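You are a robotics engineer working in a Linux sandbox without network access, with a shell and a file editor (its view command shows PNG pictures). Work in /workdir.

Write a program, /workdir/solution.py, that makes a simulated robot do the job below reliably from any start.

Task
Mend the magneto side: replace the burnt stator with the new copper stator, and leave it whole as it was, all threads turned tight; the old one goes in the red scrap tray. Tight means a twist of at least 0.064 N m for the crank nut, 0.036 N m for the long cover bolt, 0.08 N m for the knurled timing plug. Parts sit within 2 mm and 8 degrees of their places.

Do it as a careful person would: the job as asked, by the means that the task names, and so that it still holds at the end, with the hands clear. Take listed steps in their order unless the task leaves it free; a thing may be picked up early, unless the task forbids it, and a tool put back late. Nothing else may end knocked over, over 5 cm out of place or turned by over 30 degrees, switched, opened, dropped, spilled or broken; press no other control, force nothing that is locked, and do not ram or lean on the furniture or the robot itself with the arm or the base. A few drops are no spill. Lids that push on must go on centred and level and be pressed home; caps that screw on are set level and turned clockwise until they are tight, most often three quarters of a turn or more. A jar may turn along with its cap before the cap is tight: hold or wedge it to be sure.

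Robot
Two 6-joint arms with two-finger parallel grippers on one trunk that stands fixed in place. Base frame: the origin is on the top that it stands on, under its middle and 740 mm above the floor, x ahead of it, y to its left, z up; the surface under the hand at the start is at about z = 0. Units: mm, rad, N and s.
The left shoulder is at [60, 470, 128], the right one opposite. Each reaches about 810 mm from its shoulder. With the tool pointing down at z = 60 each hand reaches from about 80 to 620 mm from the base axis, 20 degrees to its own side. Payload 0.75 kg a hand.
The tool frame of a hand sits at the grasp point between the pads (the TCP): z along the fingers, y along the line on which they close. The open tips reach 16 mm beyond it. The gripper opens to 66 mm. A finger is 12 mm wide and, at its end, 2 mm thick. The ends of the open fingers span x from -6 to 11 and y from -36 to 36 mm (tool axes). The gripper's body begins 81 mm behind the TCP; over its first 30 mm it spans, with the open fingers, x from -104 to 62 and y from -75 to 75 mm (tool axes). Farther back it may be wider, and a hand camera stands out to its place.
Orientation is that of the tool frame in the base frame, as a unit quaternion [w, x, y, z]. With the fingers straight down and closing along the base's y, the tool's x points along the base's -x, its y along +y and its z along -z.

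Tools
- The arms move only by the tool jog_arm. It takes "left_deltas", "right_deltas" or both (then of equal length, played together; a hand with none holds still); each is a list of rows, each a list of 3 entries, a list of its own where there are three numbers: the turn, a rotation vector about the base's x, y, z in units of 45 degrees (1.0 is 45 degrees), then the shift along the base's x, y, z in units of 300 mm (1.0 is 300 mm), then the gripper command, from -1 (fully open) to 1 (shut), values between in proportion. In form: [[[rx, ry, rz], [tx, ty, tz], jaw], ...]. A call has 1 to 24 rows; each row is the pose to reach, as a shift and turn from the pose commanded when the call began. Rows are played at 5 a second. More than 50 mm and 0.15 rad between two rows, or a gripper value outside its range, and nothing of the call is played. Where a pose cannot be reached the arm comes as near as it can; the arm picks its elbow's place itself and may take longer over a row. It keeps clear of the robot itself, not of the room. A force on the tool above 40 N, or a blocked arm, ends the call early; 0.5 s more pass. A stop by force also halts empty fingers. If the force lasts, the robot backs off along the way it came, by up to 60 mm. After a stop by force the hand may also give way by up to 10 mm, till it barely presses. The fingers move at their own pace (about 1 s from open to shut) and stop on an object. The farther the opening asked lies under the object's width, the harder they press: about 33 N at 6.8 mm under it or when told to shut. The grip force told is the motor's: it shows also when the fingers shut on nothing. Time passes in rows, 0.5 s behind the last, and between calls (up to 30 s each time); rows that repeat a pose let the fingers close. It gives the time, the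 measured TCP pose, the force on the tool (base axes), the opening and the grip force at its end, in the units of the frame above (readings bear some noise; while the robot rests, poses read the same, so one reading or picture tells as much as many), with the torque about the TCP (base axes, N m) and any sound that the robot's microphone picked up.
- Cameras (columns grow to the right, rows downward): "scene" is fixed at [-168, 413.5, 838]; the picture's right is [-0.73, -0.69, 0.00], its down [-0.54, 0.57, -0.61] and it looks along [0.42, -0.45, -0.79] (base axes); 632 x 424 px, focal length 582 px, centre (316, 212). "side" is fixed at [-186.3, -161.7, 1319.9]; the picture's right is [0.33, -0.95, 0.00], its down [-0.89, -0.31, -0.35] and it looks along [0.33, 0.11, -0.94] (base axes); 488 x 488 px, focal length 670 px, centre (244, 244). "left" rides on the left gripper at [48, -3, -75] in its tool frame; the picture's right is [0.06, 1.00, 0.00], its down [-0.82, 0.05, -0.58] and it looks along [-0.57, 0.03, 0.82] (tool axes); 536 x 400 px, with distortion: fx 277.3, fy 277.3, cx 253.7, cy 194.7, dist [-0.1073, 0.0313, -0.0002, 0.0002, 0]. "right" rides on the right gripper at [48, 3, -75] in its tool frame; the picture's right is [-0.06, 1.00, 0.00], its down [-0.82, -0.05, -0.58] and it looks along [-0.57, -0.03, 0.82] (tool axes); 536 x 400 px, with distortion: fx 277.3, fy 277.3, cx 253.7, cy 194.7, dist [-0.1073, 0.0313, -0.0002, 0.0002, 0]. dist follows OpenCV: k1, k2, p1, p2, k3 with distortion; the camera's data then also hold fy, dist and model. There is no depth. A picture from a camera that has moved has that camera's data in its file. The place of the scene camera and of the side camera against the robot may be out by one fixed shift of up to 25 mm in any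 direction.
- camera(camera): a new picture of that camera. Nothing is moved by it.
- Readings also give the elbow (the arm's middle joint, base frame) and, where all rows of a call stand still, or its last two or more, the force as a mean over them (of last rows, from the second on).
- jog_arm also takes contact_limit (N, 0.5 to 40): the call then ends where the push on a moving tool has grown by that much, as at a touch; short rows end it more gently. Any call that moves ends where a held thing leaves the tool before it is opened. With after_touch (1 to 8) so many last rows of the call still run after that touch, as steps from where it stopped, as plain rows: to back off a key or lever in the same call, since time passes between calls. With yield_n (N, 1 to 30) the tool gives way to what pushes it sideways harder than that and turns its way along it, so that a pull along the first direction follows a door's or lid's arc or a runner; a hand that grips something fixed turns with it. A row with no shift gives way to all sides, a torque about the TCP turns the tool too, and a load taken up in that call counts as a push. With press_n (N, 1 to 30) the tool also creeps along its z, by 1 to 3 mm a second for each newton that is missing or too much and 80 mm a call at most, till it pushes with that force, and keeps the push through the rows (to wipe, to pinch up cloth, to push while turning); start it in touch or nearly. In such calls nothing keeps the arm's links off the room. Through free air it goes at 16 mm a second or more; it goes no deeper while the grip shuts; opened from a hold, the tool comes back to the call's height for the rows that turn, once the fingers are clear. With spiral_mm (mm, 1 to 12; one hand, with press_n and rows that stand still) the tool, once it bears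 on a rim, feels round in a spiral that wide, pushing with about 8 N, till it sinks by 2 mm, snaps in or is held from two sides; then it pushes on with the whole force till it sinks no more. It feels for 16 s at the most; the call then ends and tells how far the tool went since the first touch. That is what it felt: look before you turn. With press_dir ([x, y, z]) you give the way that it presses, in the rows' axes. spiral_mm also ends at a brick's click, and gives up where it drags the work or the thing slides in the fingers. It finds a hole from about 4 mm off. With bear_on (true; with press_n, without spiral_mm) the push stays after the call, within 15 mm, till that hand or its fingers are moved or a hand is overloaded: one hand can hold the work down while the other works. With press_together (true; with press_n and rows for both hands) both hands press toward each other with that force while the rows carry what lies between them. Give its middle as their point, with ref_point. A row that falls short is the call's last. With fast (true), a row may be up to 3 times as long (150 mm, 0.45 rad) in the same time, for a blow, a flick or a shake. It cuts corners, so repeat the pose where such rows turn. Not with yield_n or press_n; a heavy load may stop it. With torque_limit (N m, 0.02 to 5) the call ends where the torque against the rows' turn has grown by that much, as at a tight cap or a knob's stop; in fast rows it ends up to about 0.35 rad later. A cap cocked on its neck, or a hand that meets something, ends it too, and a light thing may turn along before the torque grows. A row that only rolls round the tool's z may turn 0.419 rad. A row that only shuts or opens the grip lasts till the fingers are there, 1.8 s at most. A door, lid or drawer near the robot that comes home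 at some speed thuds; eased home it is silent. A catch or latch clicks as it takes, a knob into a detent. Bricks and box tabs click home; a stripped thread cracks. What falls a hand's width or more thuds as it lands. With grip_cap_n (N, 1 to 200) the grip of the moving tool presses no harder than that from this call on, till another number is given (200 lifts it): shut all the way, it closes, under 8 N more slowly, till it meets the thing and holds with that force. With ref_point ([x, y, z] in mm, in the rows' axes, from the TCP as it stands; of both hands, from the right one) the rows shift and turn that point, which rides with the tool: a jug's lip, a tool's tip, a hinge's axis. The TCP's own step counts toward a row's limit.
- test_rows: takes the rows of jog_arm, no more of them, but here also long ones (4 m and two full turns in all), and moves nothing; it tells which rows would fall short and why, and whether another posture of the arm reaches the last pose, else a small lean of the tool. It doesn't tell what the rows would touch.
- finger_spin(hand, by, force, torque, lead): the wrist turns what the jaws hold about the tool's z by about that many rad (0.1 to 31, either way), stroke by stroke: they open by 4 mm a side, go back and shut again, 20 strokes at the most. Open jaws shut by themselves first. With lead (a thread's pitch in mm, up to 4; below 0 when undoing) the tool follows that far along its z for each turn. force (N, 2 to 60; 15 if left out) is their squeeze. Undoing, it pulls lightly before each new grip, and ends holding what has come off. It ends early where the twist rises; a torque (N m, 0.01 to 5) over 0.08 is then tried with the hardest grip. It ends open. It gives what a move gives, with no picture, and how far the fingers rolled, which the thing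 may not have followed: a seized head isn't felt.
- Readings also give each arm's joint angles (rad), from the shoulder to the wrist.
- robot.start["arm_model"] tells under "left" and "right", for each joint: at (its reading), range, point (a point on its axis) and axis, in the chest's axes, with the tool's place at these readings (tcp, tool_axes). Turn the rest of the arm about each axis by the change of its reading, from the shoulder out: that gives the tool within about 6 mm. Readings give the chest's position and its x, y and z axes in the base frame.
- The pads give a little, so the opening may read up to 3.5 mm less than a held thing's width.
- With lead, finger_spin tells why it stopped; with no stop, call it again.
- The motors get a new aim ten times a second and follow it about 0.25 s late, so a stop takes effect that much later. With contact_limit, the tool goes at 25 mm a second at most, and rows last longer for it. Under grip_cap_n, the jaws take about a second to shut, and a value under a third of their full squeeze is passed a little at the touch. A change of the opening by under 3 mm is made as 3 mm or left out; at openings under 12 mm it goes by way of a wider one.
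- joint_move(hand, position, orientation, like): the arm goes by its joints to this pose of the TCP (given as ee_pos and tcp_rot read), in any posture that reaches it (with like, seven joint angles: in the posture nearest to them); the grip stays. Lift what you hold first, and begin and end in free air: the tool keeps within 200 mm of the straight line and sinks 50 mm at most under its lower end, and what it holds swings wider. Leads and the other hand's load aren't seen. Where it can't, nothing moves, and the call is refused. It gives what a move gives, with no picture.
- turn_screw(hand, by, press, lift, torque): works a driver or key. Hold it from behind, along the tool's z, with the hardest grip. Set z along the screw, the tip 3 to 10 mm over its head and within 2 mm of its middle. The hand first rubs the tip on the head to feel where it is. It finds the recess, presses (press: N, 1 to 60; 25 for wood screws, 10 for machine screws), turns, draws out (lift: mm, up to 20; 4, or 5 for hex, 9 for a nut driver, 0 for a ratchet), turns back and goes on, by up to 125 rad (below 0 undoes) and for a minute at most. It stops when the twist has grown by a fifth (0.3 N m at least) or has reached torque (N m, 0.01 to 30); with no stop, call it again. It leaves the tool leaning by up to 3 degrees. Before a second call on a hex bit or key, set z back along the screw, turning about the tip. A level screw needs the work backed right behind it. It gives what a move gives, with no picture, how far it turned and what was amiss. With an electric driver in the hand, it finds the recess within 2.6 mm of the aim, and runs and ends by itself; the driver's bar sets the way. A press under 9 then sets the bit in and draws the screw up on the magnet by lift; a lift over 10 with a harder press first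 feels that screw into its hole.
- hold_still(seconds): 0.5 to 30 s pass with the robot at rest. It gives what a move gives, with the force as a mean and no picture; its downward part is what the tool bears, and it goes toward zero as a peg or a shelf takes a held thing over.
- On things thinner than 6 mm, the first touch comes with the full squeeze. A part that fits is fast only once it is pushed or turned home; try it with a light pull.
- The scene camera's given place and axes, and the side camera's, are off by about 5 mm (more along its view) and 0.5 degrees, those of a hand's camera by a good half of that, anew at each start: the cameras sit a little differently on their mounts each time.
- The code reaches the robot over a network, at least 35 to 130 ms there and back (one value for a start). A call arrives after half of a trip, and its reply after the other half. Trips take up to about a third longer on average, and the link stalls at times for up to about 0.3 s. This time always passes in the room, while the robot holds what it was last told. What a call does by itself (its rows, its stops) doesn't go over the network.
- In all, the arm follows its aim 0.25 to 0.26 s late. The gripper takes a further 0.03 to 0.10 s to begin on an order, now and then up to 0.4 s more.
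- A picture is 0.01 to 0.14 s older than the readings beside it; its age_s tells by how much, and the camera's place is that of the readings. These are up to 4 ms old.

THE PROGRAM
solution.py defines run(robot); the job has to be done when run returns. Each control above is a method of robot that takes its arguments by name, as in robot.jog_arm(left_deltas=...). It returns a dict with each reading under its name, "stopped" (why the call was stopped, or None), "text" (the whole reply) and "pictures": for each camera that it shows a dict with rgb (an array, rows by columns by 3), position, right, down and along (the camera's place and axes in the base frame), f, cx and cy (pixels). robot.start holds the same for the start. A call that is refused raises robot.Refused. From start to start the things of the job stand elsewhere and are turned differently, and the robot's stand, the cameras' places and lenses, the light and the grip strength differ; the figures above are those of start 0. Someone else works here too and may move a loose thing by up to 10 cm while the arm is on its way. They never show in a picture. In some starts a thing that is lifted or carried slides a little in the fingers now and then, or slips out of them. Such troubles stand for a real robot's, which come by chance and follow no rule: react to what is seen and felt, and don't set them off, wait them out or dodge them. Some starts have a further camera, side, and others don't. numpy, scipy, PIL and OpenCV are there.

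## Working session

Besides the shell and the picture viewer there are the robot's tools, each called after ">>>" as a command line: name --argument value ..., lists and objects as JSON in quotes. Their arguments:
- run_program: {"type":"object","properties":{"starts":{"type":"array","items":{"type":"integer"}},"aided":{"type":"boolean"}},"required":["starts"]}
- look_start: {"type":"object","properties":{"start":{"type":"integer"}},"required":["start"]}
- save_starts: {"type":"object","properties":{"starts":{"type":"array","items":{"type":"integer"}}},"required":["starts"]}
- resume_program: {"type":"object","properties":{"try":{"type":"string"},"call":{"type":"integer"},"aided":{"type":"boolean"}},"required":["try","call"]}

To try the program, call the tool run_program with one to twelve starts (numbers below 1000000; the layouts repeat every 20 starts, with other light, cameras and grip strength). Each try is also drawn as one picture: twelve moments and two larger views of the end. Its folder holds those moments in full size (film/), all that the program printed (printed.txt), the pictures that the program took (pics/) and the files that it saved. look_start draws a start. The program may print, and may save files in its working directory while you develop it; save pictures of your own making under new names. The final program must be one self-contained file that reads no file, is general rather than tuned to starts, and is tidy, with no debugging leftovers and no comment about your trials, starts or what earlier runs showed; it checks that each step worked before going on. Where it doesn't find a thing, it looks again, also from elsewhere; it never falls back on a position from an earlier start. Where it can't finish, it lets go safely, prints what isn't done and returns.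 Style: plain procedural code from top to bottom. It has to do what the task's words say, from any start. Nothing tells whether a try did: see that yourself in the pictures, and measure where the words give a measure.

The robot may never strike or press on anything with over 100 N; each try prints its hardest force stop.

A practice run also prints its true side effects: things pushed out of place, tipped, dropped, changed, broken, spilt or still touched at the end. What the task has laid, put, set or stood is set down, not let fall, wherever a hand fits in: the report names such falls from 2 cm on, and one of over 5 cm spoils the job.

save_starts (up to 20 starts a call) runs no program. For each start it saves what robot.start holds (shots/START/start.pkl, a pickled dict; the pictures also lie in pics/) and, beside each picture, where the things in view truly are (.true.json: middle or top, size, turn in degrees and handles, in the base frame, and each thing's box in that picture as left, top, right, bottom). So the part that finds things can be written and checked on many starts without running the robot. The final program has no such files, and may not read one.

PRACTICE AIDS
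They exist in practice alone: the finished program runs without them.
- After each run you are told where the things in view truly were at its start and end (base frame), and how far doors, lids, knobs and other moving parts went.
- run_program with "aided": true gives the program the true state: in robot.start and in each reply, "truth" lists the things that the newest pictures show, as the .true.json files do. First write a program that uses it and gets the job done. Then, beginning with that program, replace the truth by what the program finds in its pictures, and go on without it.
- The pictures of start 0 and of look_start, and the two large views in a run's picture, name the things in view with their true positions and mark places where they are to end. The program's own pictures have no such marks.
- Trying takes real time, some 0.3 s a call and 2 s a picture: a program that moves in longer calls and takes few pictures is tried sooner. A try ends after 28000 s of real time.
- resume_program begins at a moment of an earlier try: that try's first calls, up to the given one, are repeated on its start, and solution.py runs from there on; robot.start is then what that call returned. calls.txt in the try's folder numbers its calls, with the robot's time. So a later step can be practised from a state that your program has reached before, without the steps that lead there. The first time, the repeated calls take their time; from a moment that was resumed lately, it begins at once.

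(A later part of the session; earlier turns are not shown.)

```bash
cd /workdir; cat src/50_parts.py
```

```text
# ---------------------------------------------------------------- the parts

def grips(contact, pad, headings, leans=(0,)):
    """Tool poses in a part's frame that put a point of the pads on a point of the part."""
    axes = [spin((degrees - 90) * DEG) @ DOWN @ turn([0, lean * DEG, 0]) for degrees in headings for lean in leans]
    return [Record(R=R, p=np.array(contact) - R @ pad) for R in axes]


def make_part(name, seat, radius, top, load, outline, yaws, all_grips, opening, widths):
    """A part's frame has its origin under its middle, and is not turned when the part is mounted."""
    return Record(name=name, seat=seat * UP, radius=radius, top=top, load=load, outline=outline,
                  yaws=np.array(yaws) * DEG, grips=all_grips, opening=opening, widths=widths, overhang=0, pace=12,
                  R=np.eye(3), t=seat * UP, mounted=True, placed=False, grip=None)


def make_parts():
    any_way, sixths = range(0, 360, 15), range(30, 360, 60)
    stator_grips = [grip for lug in (60, 180, 300)
                    for grip in grips(polar(2.7, lug, 9), (3, 0, 11.5), (lug, lug + 180), (-10, -5, 0, 5, 10))]
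    stator = (58.5, 40, 15, 1, stator_outline, range(0, 120, 5), stator_grips, 66, (53, 60))
    parts = Record(
        cover=make_part('cover', 60, 90, 79, 4, cover_outline, [0], grips(75 * UP, (2, 0, 10), any_way), 46, (26, 31.5)),
        nut=make_part('nut', 97, 11, 11, 0, nut_outline, range(0, 60, 10), grips(7 * UP, (2, 0, 11.5), sixths), 32, (15, 19.5)),
        washer=make_part('washer', 94, 13, 3, 0, washer_outline, [0], grips(1.5 * UP, (3, 0, 15), any_way), 36, (20.5, 25)),
        flywheel=make_part('flywheel', 56, 50, 38, 3, flywheel_outline, range(0, 360, 10),
                           grips(33 * UP, (3, 0, 12), sixths), 44, (26.5, 31)),
        burnt=make_part('burnt stator', *stator), copper=make_part('copper stator', *stator))
    parts.copper.mounted = False
    # The loose bolts hang out below the cover, and leave the mouths of their threads only under a slow pull.
    parts.cover.overhang, parts.cover.pace = 10, 0.6
    return parts


def poles(degrees):
    """Points on the windings of these poles of a stator."""
    return np.array([polar(radius, bearing, 13) for radius in (27, 32) for bearing in degrees])


COPPER_PATCHES = [(poles((30, 150, 210, 270, 330)), COPPER, 6), (poles((90,)), COPPER, -1),
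                  (circle(8, 0, 6), BENCH, 1), (circle(48, 6, 12), BENCH, 1)]
RAISED_HEADS = [(np.vstack([rim(5.19, 73, 12, ANY, bolt) for bolt in BOLTS]), EDGES, 1)]
RIB_POINTS = np.array([[[way * x, y * np.sqrt(59 ** 2 - x ** 2), 56.5] for y in np.linspace(-1, 1, 41)]
                       for way in (-1, 1) for x in np.r_[31:40:0.25, 45:54:0.25]])


def along_ribs(shot, R, t, within, step):
    """The cover's axes, turned by up to so many degrees until they run along the ribs on its top."""
    def sharpness(axes):
        a, b = (project(shot, (RIB_POINTS + [x, 0, 0]) @ axes.T + t) for x in (-0.25, 0.25))
        slope = sample(shot.channels[..., 0], b) - sample(shot.channels[..., 0], a)
        return (np.mean(np.clip(slope, -0.03, 0.03) * (sample(shot.clear, a) > 0.99), 1) ** 2).sum()

    return max((R @ spin(degrees * DEG) for degrees in np.arange(-within, within, step)), key=sharpness)


def coppery(shot, R, t):
    """How much a stator at this pose looks like the new one, which has copper on all poles but a white one."""
    copper, white = (sample(shot.materials[..., COPPER], project(shot, points @ R.T + t)).mean()
                     for points, _, _ in COPPER_PATCHES[:2])
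    return copper - white / 2


def fit_part(shot, part, R, t, spread, ranges=(6, 4, 3, 2, 2)):
    """The part's pose near a guess, and whether the picture bears it out."""
    found = fit(shot, part.outline, R, t, spread, ranges)
    if part.name == 'cover':
        found.R = along_ribs(shot, turn(np.cross(R[:, 2], found.R[:, 2])) @ R, found.t, 4, 0.1)
    found.whole = found.count / len(part.outline((shot.t - t) @ R)[0])
    found.good = found.share > (0.6 if part.radius > 20 else 0.75) and found.whole > 0.35
    return found


def examine(shot, part, guess):
    """Fit a part where the search has put it, and settle which way round it lies."""
    spread, R = [5, 5, 2, 1e-3, 1e-3, 0.15], guess.R
    found = fit(shot, part.outline, R, guess.t, spread)
    if part.name == 'cover':
        ribs = heading(along_ribs(shot, R, found.t, 90, 1)[:, 0])
        R = search(shot, RAISED_HEADS, found.t, 3, 1, [ribs, ribs + np.pi])[0].R
    found = fit_part(shot, part, R, guess.t, spread) if 'stator' not in part.name else max(
        (fit_part(shot, part, spin(yaw) @ R, guess.t, spread) for yaw in (0, 60 * DEG)), key=lambda each: each.count)
    if 'stator' in part.name:
        found.R = max((found.R @ spin(third * 120 * DEG) for third in range(3)), key=lambda R: coppery(shot, R, found.t))
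        found.good &= (coppery(shot, found.R, found.t) > 0.4) == (part.name == 'copper stator')
    return found


def fit_askew(shot, part):
    """Fit a large part that has come to rest askew just above its place on the engine."""
    top, spread = part.top * UP, [3, 3, 3, 0.05, 0.05, 0.05]
    leans, offsets = [np.zeros(3), *circle(5 * DEG, 0, 6)], [5 * UP, *circle(3.5, 5, 4)]
    best = max((fit(shot, part.outline, turn(lean), part.seat + offset + top - turn(lean) @ top, spread)
                for lean in leans for offset in offsets), key=lambda found: found.count)
    R = along_ribs(shot, turn(np.cross(UP, best.R[:, 2])), best.t, 12, 0.5) if part.name == 'cover' else best.R
    return fit_part(shot, part, R, best.t, spread)


def resting_places(part, near):
    """Where a loose part may lie: the middle and radius of each level area."""
    places = [(near * FLAT, 260), (world.tray + 4 * UP, 50)]
    if span(near) < 260:
        places += [(part.seat, 3), (np.array([0, -40, 51]), 140)]
        if part.radius < 20:
            places += [(81 * UP, 50), (part.seat + 7 * UP, 3)]
    if part.radius < 20 and world.parts.cover.placed:
        places.append((world.parts.cover.t + 55 * UP, 65))
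    return places


def spot_part(shot, part, places):
    """The part lying in one of these places, or None."""
    candidates = []
    if part.radius > 20 and any(middle is part.seat for middle, _ in places):
        candidates.append(fit_askew(shot, part))
        note(' askew', part.name, candidates[0].t, turn_vector(candidates[0].R) / DEG, round(candidates[0].share, 2), round(candidates[0].whole, 2))
        candidates = [found for found in candidates if found.share > 0.75]
    for middle, radius in places:
        patches = edge_patches(part.outline, (shot.t - middle) * UP)
        for guess in search(shot, patches, middle, radius, 1.25 if part.radius < 20 else 2, part.yaws, 3):
            on_post = min(span(guess.t - [*post, 0]) for post in (SPROCKET, SWITCH)) < 12
            supported = middle[2] != 51 or on_map(world.from_engine, guess.t) < 1
            if guess.score > 0.3 and supported and not on_post:
                found = examine(shot, part, guess)
                candidates.append(found)
                note(' guess', part.name, round(guess.score, 2), found.t, round(heading(found.R[:, 0]) / DEG, 1), round(found.share, 2), round(found.whole, 2), found.good, round(coppery(shot, found.R, found.t), 2))
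    return max((found for found in candidates if found.good and found.whole > 0.55),
               key=lambda found: found.count, default=None)


def find(arm, part):
    """Look for a loose part: first where it was last, then from other sides and from places round about."""
    jaws(arm, 66)
    last, distance = part.t * FLAT, 270 if part.radius > 20 else 240
    views = [(last, distance, 0), (last, distance + 60, 1.8), (last, distance + 60, -1.8)]
    views += [(last + offset, distance + 60, 0) for offset in circle(170, 0, 6)]
    for target, distance, angle in views:
        shot = look_at(arm, target, distance + 50 * (span(target) < 130), angle, part.spot)
        found = spot_part(shot, part, resting_places(part, target))
        if found:
            part.R, part.t = found.R, found.t
            note('found', part.name, part.t, round(heading(part.R[:, 0]) / DEG, 1), true(part.name))
            return True
    return False


def lies_at(arm, part, R, t):
    """Whether a picture from where the hand stands shows the part at this pose."""
    found = fit_part(shoot(arm), part, R, t, [2, 2, 2, 0.02, 0.02, 0.05])
    note(' lies', part.name, found.t - t, turn_vector(found.R @ R.T) / DEG, round(found.share, 2), round(found.whole, 2), true(part.name))
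    return found.good and np.linalg.norm(found.t - t) < 2.2 and np.linalg.norm(turn_vector(found.R @ R.T)) < 6 * DEG


# ---------------------------------------------------------------- picking up and setting down

def tool_at(grip, R, t, height=0.0):
    """The tool pose that goes with this grip when the part has this pose, raised by a height."""
    return t + R @ grip.p + height * UP, R @ grip.R


def choose_grip(arm, part, places):
    """The grip that suits the wrist's range, the arm's reach and the surroundings best at all these places."""
    def cost(grip):
        total = 20 * (1 + grip.R[2, 2])
        for p, R in (tool_at(grip, *place) for place in places):
            rolled = abs(roll_for(arm, p, R))
            total += 0.05 * rolled ** 2 + 20 * ramp(rolled, 2.6, 3.0) + ramp(stretch(arm, p + 50 * UP, R), 555, 605) * 6
            total += crowding(p, R, part) + 10 * (not clears_pole(p, R))
        return total

    return min(part.grips, key=cost)


def shut_on(arm, part, grip):
    """Shut the fingers. Whether the opening then shows that they hold the part."""
    jaws(arm, 0, grip_cap_n=200)
    note('shut', part.name, arm.width, pose(arm)[0], true(part.name))
    if not part.widths[0] < arm.width < part.widths[1]:
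        return False
    arm.held, arm.load, part.grip, part.placed = part, part.load, grip, False
    return True


def release(arm, width):
    """Take the load off the arm and open the fingers. The part's place is kept for the next look."""
    part, arm.held, arm.load = arm.held, None, 0.0
    if part:
        p, R = pose(arm)
        axes = R @ part.grip.R.T
        part.R, part.t = spin(heading(axes[:, 0])), p - axes @ part.grip.p
        swing(arm, arm.q)
    jaws(arm, width)


def grip_mounted(arm, part, goal):
    """Grip a part in its place on the engine. A wrong opening tells whether the fingers were too high or low."""
    part.R, part.t, height = np.eye(3), part.seat, 0.0
    grip = choose_grip(arm, part, [(part.R, part.t), goal])
    for attempt in range(5):
        if attempt % 2 == 0:
            jaws(arm, 66)
            travel(arm, *tool_at(grip, part.R, part.t, 45))
            sight_engine(arm)
        jaws(arm, part.opening)
        go(arm, *tool_at(grip, part.R, part.t, 15), within=1.0, height_within=2.0)
        go(arm, *tool_at(grip, part.R, part.t, height), height_within=0.7)
        if shut_on(arm, part, grip):
            return
        height += 0.9 if arm.width > part.widths[1] else -0.9
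        jaws(arm, part.opening)
    rise(arm, 40)
    part.mounted = False


def grip_loose(arm, part, goal):
    """Grip a part that has been found, looking again on the way down in case it has been moved."""
    grip = choose_grip(arm, part, [(part.R, part.t), goal])
    travel(arm, *tool_at(grip, part.R, part.t, 50))
    for height in (50, 15):
        found = fit_part(shoot(arm), part, part.R, part.t, [3, 3, 1, 1e-3, 1e-3, 0.05], (8, 5, 3, 2, 2))
        note(' again', found.t - part.t, round(heading(found.R[:, 0]) / DEG, 1), round(found.share, 2), round(found.whole, 2))
        if not found.good:
            rise(arm, 55 - height)
            return
        part.R, part.t = found.R, found.t
        if height > 15:
            jaws(arm, part.opening)
            go(arm, *tool_at(grip, part.R, part.t, 15), within=1.0, height_within=2.0)
    if part.name == 'washer' and span(part.t) > 5:
        go(arm, *tool_at(grip, part.R, part.t, 3), height_within=1.5)
        note(' touch', lower(arm, *tool_at(grip, part.R, part.t), 4))
    else:
        go(arm, *tool_at(grip, part.R, part.t), height_within=0.8)
    if not shut_on(arm, part, grip):
        jaws(arm, part.opening)
        rise(arm, 40)


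def check_hold(arm, supported):
    """Measure in a picture how the part sits in the fingers. Gives how far its rim has moved since the last time."""
    part, (p, R), shot = arm.held, pose(arm), shoot(arm)
    shot.R, shot.t = R.T @ shot.R, (shot.t - p) @ R
    axes, middle = part.grip.R.T, -part.grip.p @ part.grip.R
    tilt = 1e-3 if supported or part.radius < 20 else 0.04
    spread = [2, 1.5, 0.2 if supported else 1.5, tilt / 4, tilt, 1e-3 if part.name in ('cover', 'washer') else 0.04]
    found = fit_part(shot, part, axes, middle, spread, (8, 6, 4, 3, 2, 2))
    change = np.linalg.norm(found.t - middle) + part.radius * np.linalg.norm(turn_vector(found.R @ axes.T))
    note(' hold', part.name, found.t - middle, turn_vector(found.R @ axes.T) / DEG, round(found.share, 2), round(found.whole, 2), true(part.name))
    if found.share < (0.45 if 'stator' in part.name else 0.6):
        return np.inf
    part.grip = Record(R=found.R.T, p=-found.t @ found.R)
    return change


def lift_off(arm):
    """Draw the held part straight up until it is clear of the crank."""
    part, (p, R) = arm.held, pose(arm)
    clear = 118 + part.overhang + part.grip.p[2]
    for z in (p[2] + 16, p[2] + 30, clear, clear):
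        height = pose(arm)[0][2]
        if height < clear - 3:
            glide(arm, p * FLAT + min(z, clear) * UP, R, part.pace if height < p[2] + 13 else 12)
    note('lifted', part.name, pose(arm)[0], true(part.name))
    if pose(arm)[0][2] < clear - 8:
        raise Stuck(f'the {part.name} does not come off')
    part.mounted = False


def set_down(arm, place):
    """Lower the held part until the bench bears it, and let go."""
    part = arm.held
    travel(arm, *tool_at(part.grip, np.eye(3), place, 14))
    height = lower(arm, *tool_at(part.grip, np.eye(3), place), 14)
    note('down', part.name, round(height, 1), true(part.name))
    if height > 12:
        rise(arm, 20)
        raise Stuck(f'the {part.name} meets something where it is to be set down')
    release(arm, part.opening)
    part.placed = True
    rise(arm, 30)


def handle(arm, part, goal, deliver):
    """Pick a part up and deliver it. If it is missed or slips out, look for it and begin again."""
    unseen = 0
    for _ in range(9):
        try:
            if not arm.held and part.mounted:
                grip_mounted(arm, part, goal)
            elif not arm.held and find(arm, part):
                grip_loose(arm, part, goal)
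                if arm.held:
                    check_hold(arm, True)
            elif not arm.held:
                unseen += 1
                part.mounted = span(part.t) < 30
                if unseen > 1:
                    raise Stuck(f'the {part.name} was not found')
            if arm.held:
                if span(part.t) < 20:
                    lift_off(arm)
                if span(part.t) > 20 or span(goal[1]) > 20:
                    return deliver()
                set_down(arm, part.spot)
        except Lost as trouble:
            note('LOST', trouble, pose(arm)[0], true(part.name))
            release(arm, 66)
            part.mounted = False
            rise(arm, 20)
    raise Stuck(f'the {part.name} could not be moved')


def put_aside(arm, part):
    handle(arm, part, (np.eye(3), part.spot), lambda: set_down(arm, part.spot))


def thread_on(arm, part, guided, rest, slack, axes=np.eye(3)):
    """Lower the held part over the crank, from the height at which it is guided to that at which it rests."""
    travel(arm, *tool_at(part.grip, axes, part.seat, 118 + part.overhang - part.seat[2]))
    for attempt, offset in enumerate([np.zeros(3)] * 2 + list(circle(1.2, 0, 4))):
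        if part.radius > 20 and check_hold(arm, False) > (5 if part.name == 'cover' else 9):
            break
        turned = spin((0, 0, 3, -3, 6, -6)[attempt] * DEG * (part.name == 'flywheel')) @ axes
        go(arm, *tool_at(part.grip, turned, part.seat + offset, guided + 8), within=1.2, height_within=3.0)
        go(arm, *tool_at(part.grip, turned, part.seat + offset, guided), within=0.6, height_within=2.5)
        note(' over', part.name, pose(arm)[0], true(part.name))
        p, R = tool_at(part.grip, turned, part.seat + offset, rest)
        # The cover has to follow its bolts as they drop into their holes, or they rock it.
        height = plunge(arm, p, R) if part.name == 'cover' else lower(arm, p, R, 10)
        note(' rests', part.name, round(height, 1), pose(arm)[0], true(part.name))
        if height < slack:
            return
        glide(arm, *tool_at(part.grip, axes, part.seat, guided + 8), part.pace)
    lift_off(arm)
    set_down(arm, part.spot)
    raise Lost(f'the {part.name} does not go into its place as it is held')
```

```bash
cd /workdir; cat src/60_job.py src/90_dev.py; cat build.sh; ls runs | tail -8
```

```text
# ---------------------------------------------------------------- the job

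TRAY_PATCHES = [(square(50, 8), RED, 1), (square(50, 8), BENCH, -1), (square(72, 20), RED, -1),
                (square(72, 20), BENCH, 1), (square(62, 22), EDGES, 1)]


def spot_tray(shot, near, radius, step):
    """The likeliest place of the scrap tray in a picture, leaving out what a held stator hides."""
    if shot.arm.held:
        cv2.fillConvexPoly(shot.clear, np.int32(project(shot, circle(44, -8, 16) + pose(shot.arm)[0])), 0)
    return search(shot, TRAY_PATCHES, near * FLAT, radius, step, np.arange(0, 90, 5) * DEG)[0]


def survey(robot):
    """Calibrate the arms, map the bench, find the tray and the new stator and choose places for the parts."""
    begin(robot)
    find_engine(robot.start)
    for arm in world.arms:
        overlook(arm, 0)
    shots, parts = [], world.parts
    for arm in world.arms:
        shots += calibrate(arm)
        for degrees in (70, 35, -30, 0):
            overlook(arm, degrees)
            shots.append(shoot(arm, True))
        arm.parked = True
    map_bench(shots)
    tray = max((spot_tray(shot, shot.t, 280, 4) for shot in shots), key=lambda guess: guess.score)
    yaws = np.arange(0, 360, 10) * DEG
    copper = max((search(shot, COPPER_PATCHES, shot.t * FLAT, 280, 4, yaws)[0] for shot in shots),
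                 key=lambda guess: guess.score)
    note('tray', tray.t, tray.score, 'copper', copper.t, copper.score, true('red tray'), true('copper'))
    if tray.score < 0.4 or copper.score < 0.25:
        raise Stuck('the scrap tray or the copper stator was not found')
    world.tray = parts.burnt.spot = tray.t
    parts.copper.t = parts.copper.spot = copper.t
    parts.copper.placed = True
    world.room = np.minimum(world.room, around(tray.t) - 75)
    empty = np.where(around(copper.t) < 90, np.minimum(world.from_engine, world.headroom), world.room)
    world.room = np.minimum(world.room, around(copper.t) - 45)
    choose_spots([parts.washer, parts.nut, parts.flywheel, parts.cover], [tray.t, copper.t])
    world.room = np.float32(empty)


def bolts_in_turn():
    """The bolts, with those first that the other arm than the one for the crank has to turn."""
    return sorted(BOLTS, key=lambda bolt: nearest_arm(bolt) is world.arm)


def undo_bolts():
    """The loose bolts stay in their sleeves in the cover."""
    for bolt in bolts_in_turn():
        arm = nearest_arm(bolt)
        unscrew(arm, BOLT, bolt)
        rise(arm, -7)
        leave_head(arm, BOLT)


def take_off_cover():
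    put_aside(world.arm, world.parts.cover)
    world.outline = open_engine_outline


def take_off_nut():
    arm, nut = world.arm, world.parts.nut
    unscrew(arm, NUT, CRANK)
    shut_on(arm, nut, choose_grip(arm, nut, [(np.eye(3), nut.spot)]))
    nut.mounted = False
    put_aside(arm, nut)


def find_tray(arm):
    for angle in (0, 2, -2):
        tray = spot_tray(look_at(arm, world.tray, 300, angle, CRANK), world.tray, 200, 2)
        note('tray', tray.t, tray.score, true('red tray'))
        if tray.score > (0.3 if arm.held else 0.5):
            world.tray = world.parts.burnt.spot = tray.t
            return
    raise Stuck('the scrap tray was not found')


def scrap_burnt_stator():
    arm, stator = nearest_arm(world.tray), world.parts.burnt

    def deliver():
        for _ in range(3):
            travel(arm, *tool_at(stator.grip, np.eye(3), world.tray, 32))
            tray = spot_tray(shoot(arm), world.tray, 130, 2)
            note('tray', tray.t, tray.score, true('red tray'))
            if tray.score > 0.15 and span(tray.t - world.tray) < 22:
                break
            find_tray(arm)
        set_down(arm, world.tray + 4 * UP)
        rise(arm, 20)
        if not spot_part(shoot(arm), stator, [(world.tray + 4 * UP, 22)]):
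            raise Lost('the burnt stator does not lie in the tray')

    jaws(arm, 66)
    find_tray(arm)
    handle(arm, stator, (np.eye(3), world.tray), deliver)


def fit_copper_stator():
    stator = world.parts.copper
    arm = nearest_arm(stator.t)

    def deliver():
        world.snapped = False
        thread_on(arm, stator, 19, 1, 3)
        q = arm.q
        for newtons in (8, 12, 15, 18, 21, 24):
            if not world.snapped:
                reply = press(arm, q, newtons)
                note(' press', newtons, pose(arm)[0], reply[arm.name + '_force'], true('copper'))
        if not world.snapped:
            raise Stuck('the copper stator does not snap home')
        let_go_in_place(arm, stator)

    grip = choose_grip(arm, stator, [(np.eye(3), stator.seat)])
    jaws(arm, 66)
    travel(arm, *tool_at(grip, np.eye(3), stator.seat, 55))
    sight_engine(arm)
    handle(arm, stator, (np.eye(3), stator.seat), deliver)


def let_go_in_place(arm, part):
    release(arm, part.opening)
    rise(arm, 45)
    jaws(arm, 66)
    if not lies_at(arm, part, np.eye(3), part.seat):
        raise Lost(f'the {part.name} does not sit in its place')


def refit(part, guided):
    def deliver():
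        thread_on(world.arm, part, guided, 0, 3)
        let_go_in_place(world.arm, part)

    handle(world.arm, part, (np.eye(3), part.seat), deliver)


def refit_washer():
    """The washer may catch on the thread, down which it slides once it is let go. A pinch shows it in place."""
    arm, washer = world.arm, world.parts.washer

    def deliver():
        thread_on(arm, washer, 18, 0, 14)
        release(arm, washer.opening)
        for height in (0.5, 1.3, -0.3, 2.1):
            go(arm, *tool_at(washer.grip, np.eye(3), washer.seat, height), height_within=0.7)
            jaws(arm, 0)
            note(' pinch', arm.width, pose(arm)[0], true('washer'))
            there = washer.widths[0] < arm.width < washer.widths[1]
            jaws(arm, washer.opening)
            if there:
                return rise(arm, 40)
        raise Lost('the washer is not on the crank')

    handle(arm, washer, (np.eye(3), washer.seat), deliver)


def refit_nut():
    arm, nut = world.arm, world.parts.nut

    def deliver():
        axes = upright(arm, CRANK, stroke_ends(arm, CRANK)[1]) @ nut.grip.R.T
        thread_on(arm, nut, 16, NUT.length, 4.8, spin(heading(axes[:, 0])))
        release(arm, 24)

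    handle(arm, nut, (np.eye(3), nut.seat), deliver)
    tighten(arm, NUT, CRANK)


def refit_cover():
    refit(world.parts.cover, 15)
    world.outline = closed_engine_outline


def tighten_bolts():
    for bolt in bolts_in_turn():
        come_over(nearest_arm(bolt), bolt + BOLT.z * UP)
        tighten(nearest_arm(bolt), BOLT, bolt)


def tighten_plug():
    come_over(world.arm, PLUG.z * UP)
    tighten(world.arm, PLUG, CRANK)


def stand_clear():
    """Set down what is still held, open the fingers and take both hands away."""
    for arm in world.arms:
        if arm.held and span(pose(arm)[0]) > 20:
            set_down(arm, arm.held.spot)
        release(arm, max(arm.width, 40))
        if pose(arm)[0][2] < 180:
            rise(arm, 40)
        park(arm)


def run(robot):
    world.parts = parts = make_parts()
    steps = [('survey the bench', lambda: survey(robot)),
             ('undo the cover bolts', undo_bolts),
             ('take off the cover', take_off_cover),
             ('take off the crank nut', take_off_nut),
             ('take off the washer', lambda: put_aside(world.arm, parts.washer)),
             ('take off the flywheel', lambda: put_aside(world.arm, parts.flywheel)),
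             ('put the burnt stator in the scrap tray', scrap_burnt_stator),
             ('fit the copper stator', fit_copper_stator),
             ('refit the flywheel', lambda: refit(parts.flywheel, 33)),
             ('refit the washer', refit_washer),
             ('refit and tighten the crank nut', refit_nut),
             ('refit the cover', refit_cover),
             ('tighten the cover bolts', tighten_bolts),
             ('tighten the timing plug', tighten_plug)]
    done = 0
    try:
        for name, step in steps:
            note('==', name)
            step()
            done += 1
        print('The stator is replaced and the engine is whole again.')
    except (Stuck, Lost, robot.Refused) as trouble:
        note('STUCK', trouble)
        print(f'Stopped because {trouble}. Not done:', '; '.join(name for name, _ in steps[done:]))
    try:
        if done:
            stand_clear()
    except (Stuck, Lost, robot.Refused) as trouble:
        print(f'The hands are not clear, because {trouble}.')

# ==== development only
import pickle, sys, os, traceback, zlib
np.set_printoptions(precision=2, suppress=True, linewidth=200)
DEV = Record(calls=0, truth=None, clock=0, out=None, last=None)
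def note(*a):
    print('[%d %.0f]' % (DEV.calls, DEV.clock), *[round(float(x), 2) if isinstance(x, (float, np.floating)) else x for x in a], file=DEV.out, flush=True)
def dev_load(folder):
    out = []
    with open(folder + '/rec.pkl', 'rb') as f:
        while True:
            try: out.append(pickle.load(f))
            except EOFError: return out
class DevEnd(BaseException): pass
class DevRobot:
    def __init__(self, robot, resume=None):
        self.robot = robot; self.old = dev_load('/workdir/runs/' + resume[0])[:resume[1] + 1] if resume else []
        self.Refused = robot.Refused if robot else type('Refused', (Exception,), {})
        self.f = open('rec.pkl', 'wb') if robot else None
        self.start = self.old[0][2] if resume else robot.start
        DEV.calls = 0; DEV.truth = self.start.get('truth'); DEV.crank = ([np.array(t['centre']) * FLAT for t in DEV.truth or [] if 'plug' in t['name']] + [None])[0]
        if robot: pickle.dump(('start', {}, self.start), self.f)
    def __getattr__(self, name):
        def f(**k):
            DEV.calls += 1
            if DEV.calls < len(self.old):
                n, k, r = self.old[DEV.calls]
                if n != name: raise RuntimeError('replay differs at %d: %s for %s' % (DEV.calls, name, n))
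            elif self.robot is None: raise DevEnd()
            else:
                try: r = getattr(self.robot, name)(**k)
                except self.Refused as e: r = {'refused': str(e)}
            if self.f: pickle.dump((name, k, r), self.f); self.f.flush()
            if 'refused' in r: note('REFUSED', name, r['refused']); raise self.Refused(r['refused'])
            DEV.truth = r.get('truth', DEV.truth); DEV.clock = r.get('clock', DEV.clock); DEV.last = r
            if r.get('stopped') and 'torque' not in r['stopped']: note('STOP', r['stopped'][:110])
            for l in r['text'].split('\n'):
                if 'heard' in l: note(l)
            return r
        return f
def true(name):
    if DEV.crank is None: return ''
    return ' '.join('T%s y%d t%d' % (np.round(np.array(t['centre']) - DEV.crank).astype(int).tolist(), wrap(t['yaw'] + 90, 360), t['tilt']) for t in DEV.truth or [] if name.split()[-1] in t['name'] and name.split()[0] in t['name'] and 'centre' in t and not (name == 'cover' and 'bolt' in t['name']))
real_run = run
def run(robot):
    DEV.out = open('log.txt', 'w')
    try: real_run(DevRobot(robot, RESUME))
    except Exception: traceback.print_exc(file=DEV.out); print('CRASH', traceback.format_exc()[-300:])
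#!/bin/bash
# usage: build.sh [jobfile] [resume-run resume-call]
cd /workdir; job=${1:-src/60_job.py}
{ cat src/[1-5]*.py $job src/90_dev.py; if [ -n "$2" ]; then echo "RESUME = ('$2', $3)"; else echo "RESUME = None"; fi; } > solution.py
python -m py_compile solution.py
038_start101
038_start104
038_start106
038_start108
038_start113
038_start114
038_start117
038_start118
```

```bash
cd /workdir; ./build.sh; ls runs | grep ^036; df -h /workdir | tail -1; du -sh runs
```

```text
036_start108
036_start109
036_start110
036_start113
036_start114
036_start115
036_start117
036_start118
036_start119
036_start120
036_start127
036_start131
/dev/vda        252G  6.6G   75G   9% /
3.6G	runs
```

>>> run_program --starts '[200,202,203,205,207,211,212,215,216,219,214,210]' --aided true

```text
start 200: the program ran to its end; ended at 1387 s after 823 calls; force stops 0; side effects: none; picture: runs/039_start200/film.png
truly, at the start (base frame, mm): small sprocket middle [270.0, -72.0, 69.0], turned -90.0 degrees; domed magneto cover middle [244.0, 69.0, 94.0], turned -90.0 degrees; neutral switch middle [200.0, -65.0, 64.0], turned -90.0 degrees; copper stator middle [178.0, -263.0, 8.0], turned -18.0 degrees; sprocket collar middle [270.0, -72.0, 81.0], turned -90.0 degrees; long cover bolt middle [316.0, 22.0, 88.0], turned -90.0 degrees; long cover bolt middle [242.0, 140.0, 88.0], turned -90.0 degrees; long cover bolt middle [177.0, 18.0, 88.0], turned -90.0 degrees; knurled timing plug middle [245.0, 60.0, 130.0], turned -90.0 degrees; mag scrap top [314.0, 249.0, 4.0], turned -108.0 degrees; red scrap tray middle [314.0, 249.0, 11.0], turned -108.0 degrees; leaflet middle [530.0, -85.0, 133.0], turned -80.0 degrees
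truly, at the end (base frame, mm): small sprocket middle [270.0, -72.0, 69.0], turned -90.0 degrees; domed magneto cover middle [244.0, 69.0, 94.0], turned -90.0 degrees; neutral switch middle [200.0, -65.0, 64.0], turned -90.0 degrees; copper stator middle [245.0, 60.0, 66.0], turned -90.0 degrees; sprocket collar middle [270.0, -72.0, 81.0], turned -90.0 degrees; long cover bolt middle [316.0, 22.0, 88.0], turned 70.0 degrees; long cover bolt middle [242.0, 140.0, 88.0], turned 85.0 degrees; long cover bolt middle [177.0, 18.0, 88.0], turned 73.0 degrees; knurled timing plug middle [245.0, 60.0, 130.0], turned -90.0 degrees; burnt stator middle [310.0, 244.0, 12.0], turned -90.0 degrees; mag scrap top [314.0, 249.0, 4.0], turned -108.0 degrees; red scrap tray middle [314.0, 249.0, 11.0], turned -108.0 degrees
The stator is replaced and the engine is whole again.

start 202: the program ran to its end; ended at 1622 s after 967 calls; force stops 0; side effects: none; picture: runs/039_start202/film.png
truly, at the start (base frame, mm): small sprocket middle [220.0, -122.0, 69.0], turned -90.0 degrees; domed magneto cover middle [194.0, 19.0, 94.0], turned -90.0 degrees; neutral switch middle [150.0, -115.0, 64.0], turned -90.0 degrees; copper stator middle [107.0, -226.0, 8.0], turned 70.0 degrees; sprocket collar middle [220.0, -122.0, 81.0], turned -90.0 degrees; long cover bolt middle [266.0, -27.0, 88.0], turned -90.0 degrees; long cover bolt middle [192.0, 90.0, 88.0], turned -90.0 degrees; long cover bolt middle [127.0, -32.0, 88.0], turned -90.0 degrees; knurled timing plug middle [195.0, 10.0, 130.0], turned -90.0 degrees; mag scrap top [226.0, 229.0, 4.0], turned -86.0 degrees; leaflet middle [446.0, -118.0, 133.0], turned -87.0 degrees; red scrap tray middle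 [226.0, 229.0, 11.0], turned -86.0 degrees
truly, at the end (base frame, mm): small sprocket middle [220.0, -122.0, 69.0], turned -90.0 degrees; domed magneto cover middle [194.0, 18.0, 94.0], turned -90.0 degrees; neutral switch middle [150.0, -115.0, 64.0], turned -90.0 degrees; copper stator middle [195.0, 10.0, 66.0], turned -90.0 degrees; sprocket collar middle [220.0, -122.0, 81.0], turned -90.0 degrees; long cover bolt middle [266.0, -27.0, 88.0], turned 93.0 degrees; long cover bolt middle [192.0, 90.0, 88.0], turned 68.0 degrees; long cover bolt middle [127.0, -32.0, 88.0], turned -110.0 degrees; knurled timing plug middle [195.0, 9.0, 130.0], turned -90.0 degrees; burnt stator middle [227.0, 222.0, 12.0], turned -89.0 degrees; mag scrap top [226.0, 229.0, 4.0], turned -86.0 degrees; red scrap tray middle [226.0, 229.0, 11.0], turned -86.0 degrees; leaflet middle [446.0, -118.0, 133.0], turned -87.0 degrees
The stator is replaced and the engine is whole again.

start 203: the program ran to its end; ended at 1464 s after 887 calls; force stops 0; side effects: none; picture: runs/039_start203/film.png
truly, at the start (base frame, mm): small sprocket middle [270.0, -172.0, 69.0], turned -90.0 degrees; domed magneto cover middle [244.0, -31.0, 94.0], turned -90.0 degrees; neutral switch middle [200.0, -165.0, 64.0], turned -90.0 degrees; copper stator middle [111.0, -219.0, 8.0], turned -3.0 degrees; sprocket collar middle [270.0, -172.0, 81.0], turned -90.0 degrees; long cover bolt middle [316.0, -78.0, 88.0], turned -90.0 degrees; long cover bolt middle [242.0, 40.0, 88.0], turned -90.0 degrees; long cover bolt middle [177.0, -82.0, 88.0], turned -90.0 degrees; knurled timing plug middle [245.0, -40.0, 130.0], turned -90.0 degrees; mag scrap top [278.0, 171.0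, 4.0], turned -60.0 degrees; red scrap tray middle [278.0, 171.0, 11.0], turned -60.0 degrees; leaflet middle [545.0, -41.0, 133.0], turned -84.0 degrees
truly, at the end (base frame, mm): small sprocket middle [270.0, -172.0, 69.0], turned -90.0 degrees; domed magneto cover middle [244.0, -32.0, 94.0], turned -90.0 degrees; neutral switch middle [200.0, -165.0, 64.0], turned -90.0 degrees; copper stator middle [245.0, -40.0, 66.0], turned -90.0 degrees; sprocket collar middle [270.0, -172.0, 81.0], turned -90.0 degrees; long cover bolt middle [316.0, -78.0, 88.0], turned 83.0 degrees; long cover bolt middle [242.0, 40.0, 88.0], turned 76.0 degrees; long cover bolt middle [177.0, -82.0, 88.0], turned 77.0 degrees; knurled timing plug middle [245.0, -41.0, 130.0], turned -90.0 degrees; burnt stator middle [281.0, 168.0, 12.0], turned -91.0 degrees; mag scrap top [278.0, 171.0, 4.0], turned -60.0 degrees; red scrap tray middle [278.0, 171.0, 11.0], turned -60.0 degrees
The stator is replaced and the engine is whole again.

start 205: the program ran to its end; ended at 1347 s after 825 calls; force stops 0; side effects: none; picture: runs/039_start205/film.png
truly, at the start (base frame, mm): small sprocket middle [270.0, -72.0, 69.0], turned -90.0 degrees; domed magneto cover middle [244.0, 69.0, 94.0], turned -90.0 degrees; neutral switch middle [200.0, -65.0, 64.0], turned -90.0 degrees; copper stator middle [102.0, -146.0, 8.0], turned 169.0 degrees; sprocket collar middle [270.0, -72.0, 81.0], turned -90.0 degrees; long cover bolt middle [316.0, 22.0, 88.0], turned -90.0 degrees; long cover bolt middle [242.0, 140.0, 88.0], turned -90.0 degrees; long cover bolt middle [177.0, 18.0, 88.0], turned -90.0 degrees; knurled timing plug middle [245.0, 60.0, 130.0],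 turned -90.0 degrees; mag scrap top [214.0, 325.0, 4.0], turned -75.0 degrees; leaflet middle [459.0, 62.0, 133.0], turned -93.0 degrees; red scrap tray middle [214.0, 325.0, 11.0], turned -75.0 degrees
truly, at the end (base frame, mm): small sprocket middle [270.0, -72.0, 69.0], turned -90.0 degrees; domed magneto cover middle [244.0, 69.0, 94.0], turned -90.0 degrees; neutral switch middle [200.0, -65.0, 64.0], turned -90.0 degrees; copper stator middle [245.0, 60.0, 66.0], turned -90.0 degrees; sprocket collar middle [270.0, -72.0, 81.0], turned -90.0 degrees; long cover bolt middle [316.0, 22.0, 88.0], turned 89.0 degrees; long cover bolt middle [242.0, 140.0, 88.0], turned 86.0 degrees; long cover bolt middle [177.0, 18.0, 88.0], turned 72.0 degrees; knurled timing plug middle [245.0, 60.0, 130.0], turned -90.0 degrees; burnt stator middle [215.0, 324.0, 12.0], turned -93.0 degrees; mag scrap top [214.0, 325.0, 4.0], turned -75.0 degrees; red scrap tray middle [214.0, 325.0, 11.0], turned -75.0 degrees
The stator is replaced and the engine is whole again.

start 207: the program ran to its end; ended at 1603 s after 959 calls; force stops 0; side effects: none; picture: runs/039_start207/film.png
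truly, at the start (base frame, mm): small sprocket middle [220.0, -172.0, 69.0], turned -90.0 degrees; domed magneto cover middle [194.0, -31.0, 94.0], turned -90.0 degrees; neutral switch middle [150.0, -165.0, 64.0], turned -90.0 degrees; copper stator middle [25.0, -202.0, 8.0], turned -13.0 degrees; sprocket collar middle [220.0, -172.0, 81.0], turned -90.0 degrees; long cover bolt middle [266.0, -77.0, 88.0], turned -90.0 degrees; long cover bolt middle [192.0, 40.0, 88.0], turned -90.0 degrees; long cover bolt middle [127.0, -82.0, 88.0], turned -90.0 degrees; knurled timing plug middle [195.0, -40.0, 130.0], turned -90.0 degrees; mag scrap top [225.0, 133.0, 4.0], turned -171.0 degrees; red scrap tray middle [225.0, 133.0, 11.0], turned -171.0 degrees; leaflet middle [494.0, -103.0, 133.0], turned -91.0 degrees
truly, at the end (base frame, mm): small sprocket middle [220.0, -172.0, 69.0], turned -90.0 degrees; domed magneto cover middle [194.0, -32.0, 94.0], turned -90.0 degrees; neutral switch middle [150.0, -165.0, 64.0], turned -90.0 degrees; copper stator middle [195.0, -40.0, 66.0], turned -90.0 degrees; sprocket collar middle [220.0, -172.0, 81.0], turned -90.0 degrees; long cover bolt middle [266.0, -77.0, 88.0], turned 41.0 degrees; long cover bolt middle [192.0, 40.0, 88.0], turned 54.0 degrees; long cover bolt middle [127.0, -82.0, 88.0], turned 110.0 degrees; knurled timing plug middle [195.0, -40.0, 130.0], turned -90.0 degrees; burnt stator middle [224.0, 132.0, 12.0], turned -90.0 degrees; mag scrap top [225.0, 133.0, 4.0], turned -171.0 degrees
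The stator is replaced and the engine is whole again.

start 211: the program ran to its end; ended at 829 s after 465 calls; force stops 0; side effects: none; picture: runs/039_start211/film.png
truly, at the start (base frame, mm): small sprocket middle [220.0, -122.0, 69.0], turned -90.0 degrees; domed magneto cover middle [194.0, 19.0, 94.0], turned -90.0 degrees; neutral switch middle [150.0, -115.0, 64.0], turned -90.0 degrees; copper stator middle [113.0, -267.0, 8.0], turned -42.0 degrees; sprocket collar middle [220.0, -122.0, 81.0], turned -90.0 degrees; long cover bolt middle [266.0, -28.0, 88.0], turned -90.0 degrees; long cover bolt middle [192.0, 90.0, 88.0], turned -90.0 degrees; long cover bolt middle [127.0, -32.0, 88.0], turned -90.0 degrees; knurled timing plug middle [195.0, 10.0, 130.0], turned -90.0 degrees; mag scrap top [116.0, 236.0, 4.0], turned -104.0 degrees; leaflet middle [449.0, 65.0, 133.0], turned -86.0 degrees; red scrap tray middle [116.0, 236.0, 11.0], turned -104.0 degrees
truly, at the end (base frame, mm): small flywheel middle [195.0, 10.0, 75.0], turned -88.0 degrees; small sprocket middle [220.0, -122.0, 69.0], turned -90.0 degrees; domed magneto cover middle [440.0, -257.0, 34.0], turned -90.0 degrees; neutral switch middle [150.0, -115.0, 64.0], turned -90.0 degrees; copper stator middle [113.0, -267.0, 8.0], turned -42.0 degrees; pick-up coil middle [253.0, 10.0, 64.0], turned -90.0 degrees; sprocket collar middle [220.0, -122.0, 81.0], turned -90.0 degrees; crank nut middle [207.0, -226.0, 6.0], turned 91.0 degrees; long cover bolt middle [511.0, -303.0, 37.0], turned 106.0 degrees; long cover bolt middle [438.0, -186.0, 37.0], turned 83.0 degrees; long cover bolt middle [373.0, -308.0, 37.0], turned -93.0 degrees; knurled timing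 plug middle [441.0, -266.0, 70.0], turned -90.0 degrees; mag scrap top [116.0, 236.0, 4.0], turned -104.0 degrees; red scrap tray middle [116.0, 236.0, 11.0], turned -104.0 degrees
Stopped because the washer was not found. Not done: take off the washer; take off the flywheel; put the burnt stator in the scrap tray; fit the copper stator; refit the flywheel; refit the washer; refit and tighten the crank nut; refit the cover; tighten the cover bolts; tighten the timing plug

start 212: the program ran to its end; ended at 1492 s after 922 calls; force stops 0; side effects: none; picture: runs/039_start212/film.png
truly, at the start (base frame, mm): small sprocket middle [270.0, -172.0, 69.0], turned -90.0 degrees; domed magneto cover middle [244.0, -31.0, 94.0], turned -90.0 degrees; neutral switch middle [200.0, -165.0, 64.0], turned -90.0 degrees; copper stator middle [77.0, -273.0, 8.0], turned -135.0 degrees; sprocket collar middle [270.0, -172.0, 81.0], turned -90.0 degrees; long cover bolt middle [316.0, -78.0, 88.0], turned -90.0 degrees; long cover bolt middle [242.0, 40.0, 88.0], turned -90.0 degrees; long cover bolt middle [177.0, -82.0, 88.0], turned -90.0 degrees; knurled timing plug middle [245.0, -40.0, 130.0], turned -90.0 degrees; mag scrap top [218.0, 167.0, 4.0], turned -70.0 degrees; red scrap tray middle [218.0, 167.0, 11.0], turned -70.0 degrees; leaflet middle [543.0, -57.0, 133.0], turned -95.0 degrees
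truly, at the end (base frame, mm): small sprocket middle [270.0, -172.0, 69.0], turned -90.0 degrees; domed magneto cover middle [244.0, -31.0, 94.0], turned -90.0 degrees; neutral switch middle [200.0, -165.0, 64.0], turned -90.0 degrees; copper stator middle [245.0, -40.0, 66.0], turned -90.0 degrees; sprocket collar middle [270.0, -172.0, 81.0], turned -90.0 degrees; long cover bolt middle [316.0, -78.0, 88.0], turned 81.0 degrees; long cover bolt middle [242.0, 40.0, 88.0], turned 83.0 degrees; long cover bolt middle [177.0, -82.0, 88.0], turned 99.0 degrees; knurled timing plug middle [245.0, -40.0, 130.0], turned -90.0 degrees; burnt stator middle [216.0, 167.0, 12.0], turned -89.0 degrees; mag scrap top [218.0, 167.0, 4.0], turned -70.0 degrees; red scrap tray middle [218.0, 167.0, 11.0], turned -70.0 degrees
The stator is replaced and the engine is whole again.

start 215: the program ran to its end; ended at 1494 s after 934 calls; force stops 0; side effects: none; picture: runs/039_start215/film.png
truly, at the start (base frame, mm): small sprocket middle [220.0, -72.0, 69.0], turned -90.0 degrees; domed magneto cover middle [194.0, 69.0, 94.0], turned -90.0 degrees; neutral switch middle [150.0, -65.0, 64.0], turned -90.0 degrees; copper stator middle [99.0, -218.0, 8.0], turned 17.0 degrees; sprocket collar middle [220.0, -72.0, 81.0], turned -90.0 degrees; long cover bolt middle [266.0, 22.0, 88.0], turned -90.0 degrees; long cover bolt middle [192.0, 140.0, 88.0], turned -90.0 degrees; long cover bolt middle [127.0, 18.0, 88.0], turned -90.0 degrees; knurled timing plug middle [195.0, 60.0, 130.0], turned -90.0 degrees; mag scrap top [223.0, 324.0, 4.0], turned -96.0 degrees; red scrap tray middle [223.0, 324.0, 11.0], turned -96.0 degrees; leaflet middle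 [402.0, 12.0, 133.0], turned -86.0 degrees
truly, at the end (base frame, mm): small sprocket middle [220.0, -72.0, 69.0], turned -90.0 degrees; domed magneto cover middle [194.0, 68.0, 94.0], turned -90.0 degrees; neutral switch middle [150.0, -65.0, 64.0], turned -90.0 degrees; copper stator middle [195.0, 60.0, 66.0], turned -91.0 degrees; sprocket collar middle [220.0, -72.0, 81.0], turned -90.0 degrees; long cover bolt middle [266.0, 22.0, 88.0], turned 45.0 degrees; long cover bolt middle [192.0, 140.0, 88.0], turned 106.0 degrees; long cover bolt middle [127.0, 18.0, 88.0], turned 11.0 degrees; knurled timing plug middle [195.0, 59.0, 130.0], turned -89.0 degrees; burnt stator middle [227.0, 321.0, 12.0], turned -90.0 degrees; mag scrap top [223.0, 324.0, 4.0], turned -96.0 degrees; red scrap tray middle [223.0, 324.0, 11.0], turned -96.0 degrees
The stator is replaced and the engine is whole again.

start 216: the program ran to its end; ended at 1501 s after 886 calls; force stops 0; side effects: none; picture: runs/039_start216/film.png
truly, at the start (base frame, mm): small sprocket middle [270.0, -72.0, 69.0], turned -90.0 degrees; domed magneto cover middle [244.0, 69.0, 94.0], turned -90.0 degrees; neutral switch middle [200.0, -65.0, 64.0], turned -90.0 degrees; copper stator middle [61.0, -233.0, 8.0], turned 158.0 degrees; sprocket collar middle [270.0, -72.0, 81.0], turned -90.0 degrees; long cover bolt middle [316.0, 23.0, 88.0], turned -90.0 degrees; long cover bolt middle [242.0, 140.0, 88.0], turned -90.0 degrees; long cover bolt middle [177.0, 18.0, 88.0], turned -90.0 degrees; knurled timing plug middle [245.0, 60.0, 130.0], turned -90.0 degrees; mag scrap top [210.0, 274.0, 4.0], turned -95.0 degrees; leaflet middle [513.0, -98.0, 133.0],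 turned -88.0 degrees; red scrap tray middle [210.0, 274.0, 11.0], turned -95.0 degrees
truly, at the end (base frame, mm): small sprocket middle [270.0, -72.0, 69.0], turned -90.0 degrees; domed magneto cover middle [244.0, 69.0, 94.0], turned -90.0 degrees; neutral switch middle [200.0, -65.0, 64.0], turned -90.0 degrees; copper stator middle [245.0, 60.0, 66.0], turned -90.0 degrees; sprocket collar middle [270.0, -72.0, 81.0], turned -90.0 degrees; long cover bolt middle [316.0, 23.0, 88.0], turned 31.0 degrees; long cover bolt middle [242.0, 140.0, 88.0], turned 144.0 degrees; long cover bolt middle [177.0, 18.0, 88.0], turned 73.0 degrees; knurled timing plug middle [245.0, 61.0, 130.0], turned -90.0 degrees; burnt stator middle [207.0, 270.0, 12.0], turned -91.0 degrees; mag scrap top [210.0, 274.0, 4.0], turned -95.0 degrees; red scrap tray middle [210.0, 274.0, 11.0], turned -95.0 degrees
The stator is replaced and the engine is whole again.

start 219: the program ran to its end; ended at 1645 s after 1016 calls; force stops 0; side effects: none; picture: runs/039_start219/film.png
truly, at the start (base frame, mm): small sprocket middle [220.0, -122.0, 69.0], turned -90.0 degrees; domed magneto cover middle [194.0, 19.0, 94.0], turned -90.0 degrees; neutral switch middle [150.0, -115.0, 64.0], turned -90.0 degrees; copper stator middle [91.0, -296.0, 8.0], turned 107.0 degrees; sprocket collar middle [220.0, -122.0, 81.0], turned -90.0 degrees; long cover bolt middle [266.0, -28.0, 88.0], turned -90.0 degrees; long cover bolt middle [192.0, 90.0, 88.0], turned -90.0 degrees; long cover bolt middle [127.0, -32.0, 88.0], turned -90.0 degrees; knurled timing plug middle [195.0, 10.0, 130.0], turned -90.0 degrees; mag scrap top [169.0, 278.0, 4.0], turned -76.0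 degrees; leaflet middle [479.0, -59.0, 133.0], turned -95.0 degrees; red scrap tray middle [169.0, 278.0, 11.0], turned -76.0 degrees
truly, at the end (base frame, mm): small sprocket middle [220.0, -122.0, 69.0], turned -90.0 degrees; domed magneto cover middle [194.0, 18.0, 94.0], turned -90.0 degrees; neutral switch middle [150.0, -115.0, 64.0], turned -90.0 degrees; copper stator middle [195.0, 10.0, 66.0], turned -90.0 degrees; sprocket collar middle [220.0, -122.0, 81.0], turned -90.0 degrees; long cover bolt middle [266.0, -28.0, 88.0], turned 93.0 degrees; long cover bolt middle [192.0, 90.0, 88.0], turned 85.0 degrees; long cover bolt middle [127.0, -32.0, 88.0], turned -66.0 degrees; knurled timing plug middle [195.0, 10.0, 130.0], turned -90.0 degrees; burnt stator middle [169.0, 275.0, 12.0], turned -90.0 degrees; mag scrap top [169.0, 278.0, 4.0], turned -76.0 degrees; red scrap tray middle [169.0, 278.0, 11.0], turned -76.0 degrees
The stator is replaced and the engine is whole again.

start 214: the program ran to its end; ended at 1426 s after 855 calls; force stops 0; side effects: none; picture: runs/039_start214/film.png
truly, at the start (base frame, mm): small sprocket middle [270.0, -72.0, 69.0], turned -90.0 degrees; domed magneto cover middle [244.0, 69.0, 94.0], turned -90.0 degrees; neutral switch middle [200.0, -65.0, 64.0], turned -90.0 degrees; copper stator middle [122.0, -193.0, 8.0], turned -21.0 degrees; sprocket collar middle [270.0, -72.0, 81.0], turned -90.0 degrees; long cover bolt middle [316.0, 23.0, 88.0], turned -90.0 degrees; long cover bolt middle [242.0, 140.0, 88.0], turned -90.0 degrees; long cover bolt middle [177.0, 18.0, 88.0], turned -90.0 degrees; knurled timing plug middle [245.0, 60.0, 130.0], turned -90.0 degrees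; mag scrap top [189.0, 297.0, 4.0], turned -72.0 degrees; leaflet middle [494.0, 51.0, 133.0], turned -94.0 degrees; red scrap tray middle [189.0, 297.0, 11.0], turned -72.0 degrees
truly, at the end (base frame, mm): small sprocket middle [270.0, -72.0, 69.0], turned -90.0 degrees; domed magneto cover middle [244.0, 69.0, 94.0], turned -90.0 degrees; neutral switch middle [200.0, -65.0, 64.0], turned -90.0 degrees; copper stator middle [245.0, 60.0, 66.0], turned -90.0 degrees; sprocket collar middle [270.0, -72.0, 81.0], turned -90.0 degrees; long cover bolt middle [316.0, 23.0, 88.0], turned 89.0 degrees; long cover bolt middle [242.0, 140.0, 88.0], turned 25.0 degrees; long cover bolt middle [177.0, 18.0, 88.0], turned 110.0 degrees; knurled timing plug middle [244.0, 61.0, 130.0], turned -90.0 degrees; mag scrap top [189.0, 297.0, 4.0], turned -72.0 degrees; red scrap tray middle [189.0, 297.0, 11.0], turned -72.0 degrees
The stator is replaced and the engine is whole again.

start 210: the program ran to its end; ended at 1602 s after 948 calls; force stops 0; side effects: none; picture: runs/039_start210/film.png
truly, at the start (base frame, mm): small sprocket middle [270.0, -172.0, 69.0], turned -90.0 degrees; domed magneto cover middle [244.0, -31.0, 94.0], turned -90.0 degrees; neutral switch middle [200.0, -165.0, 64.0], turned -90.0 degrees; copper stator middle [198.0, -254.0, 9.0], turned 174.0 degrees; sprocket collar middle [270.0, -172.0, 81.0], turned -90.0 degrees; long cover bolt middle [316.0, -78.0, 88.0], turned -90.0 degrees; long cover bolt middle [242.0, 40.0, 88.0], turned -90.0 degrees; long cover bolt middle [177.0, -82.0, 88.0], turned -90.0 degrees; knurled timing plug middle [245.0, -40.0, 130.0], turned -90.0 degrees; mag scrap top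 [165.0, 220.0, 4.0], turned -85.0 degrees; leaflet middle [501.0, -140.0, 133.0], turned -102.0 degrees; red scrap tray middle [165.0, 220.0, 11.0], turned -85.0 degrees
truly, at the end (base frame, mm): small sprocket middle [270.0, -172.0, 69.0], turned -90.0 degrees; domed magneto cover middle [244.0, -32.0, 94.0], turned -90.0 degrees; neutral switch middle [200.0, -165.0, 64.0], turned -90.0 degrees; copper stator middle [245.0, -40.0, 66.0], turned -90.0 degrees; sprocket collar middle [270.0, -172.0, 81.0], turned -90.0 degrees; long cover bolt middle [316.0, -78.0, 88.0], turned 25.0 degrees; long cover bolt middle [242.0, 40.0, 88.0], turned 24.0 degrees; long cover bolt middle [177.0, -82.0, 88.0], turned 159.0 degrees; knurled timing plug middle [245.0, -41.0, 130.0], turned -86.0 degrees; burnt stator middle [161.0, 218.0, 12.0], turned -90.0 degrees; mag scrap top [165.0, 220.0, 4.0], turned -85.0 degrees; red scrap tray middle [165.0, 220.0, 11.0], turned -85.0 degrees
The stator is replaced and the engine is whole again.
```

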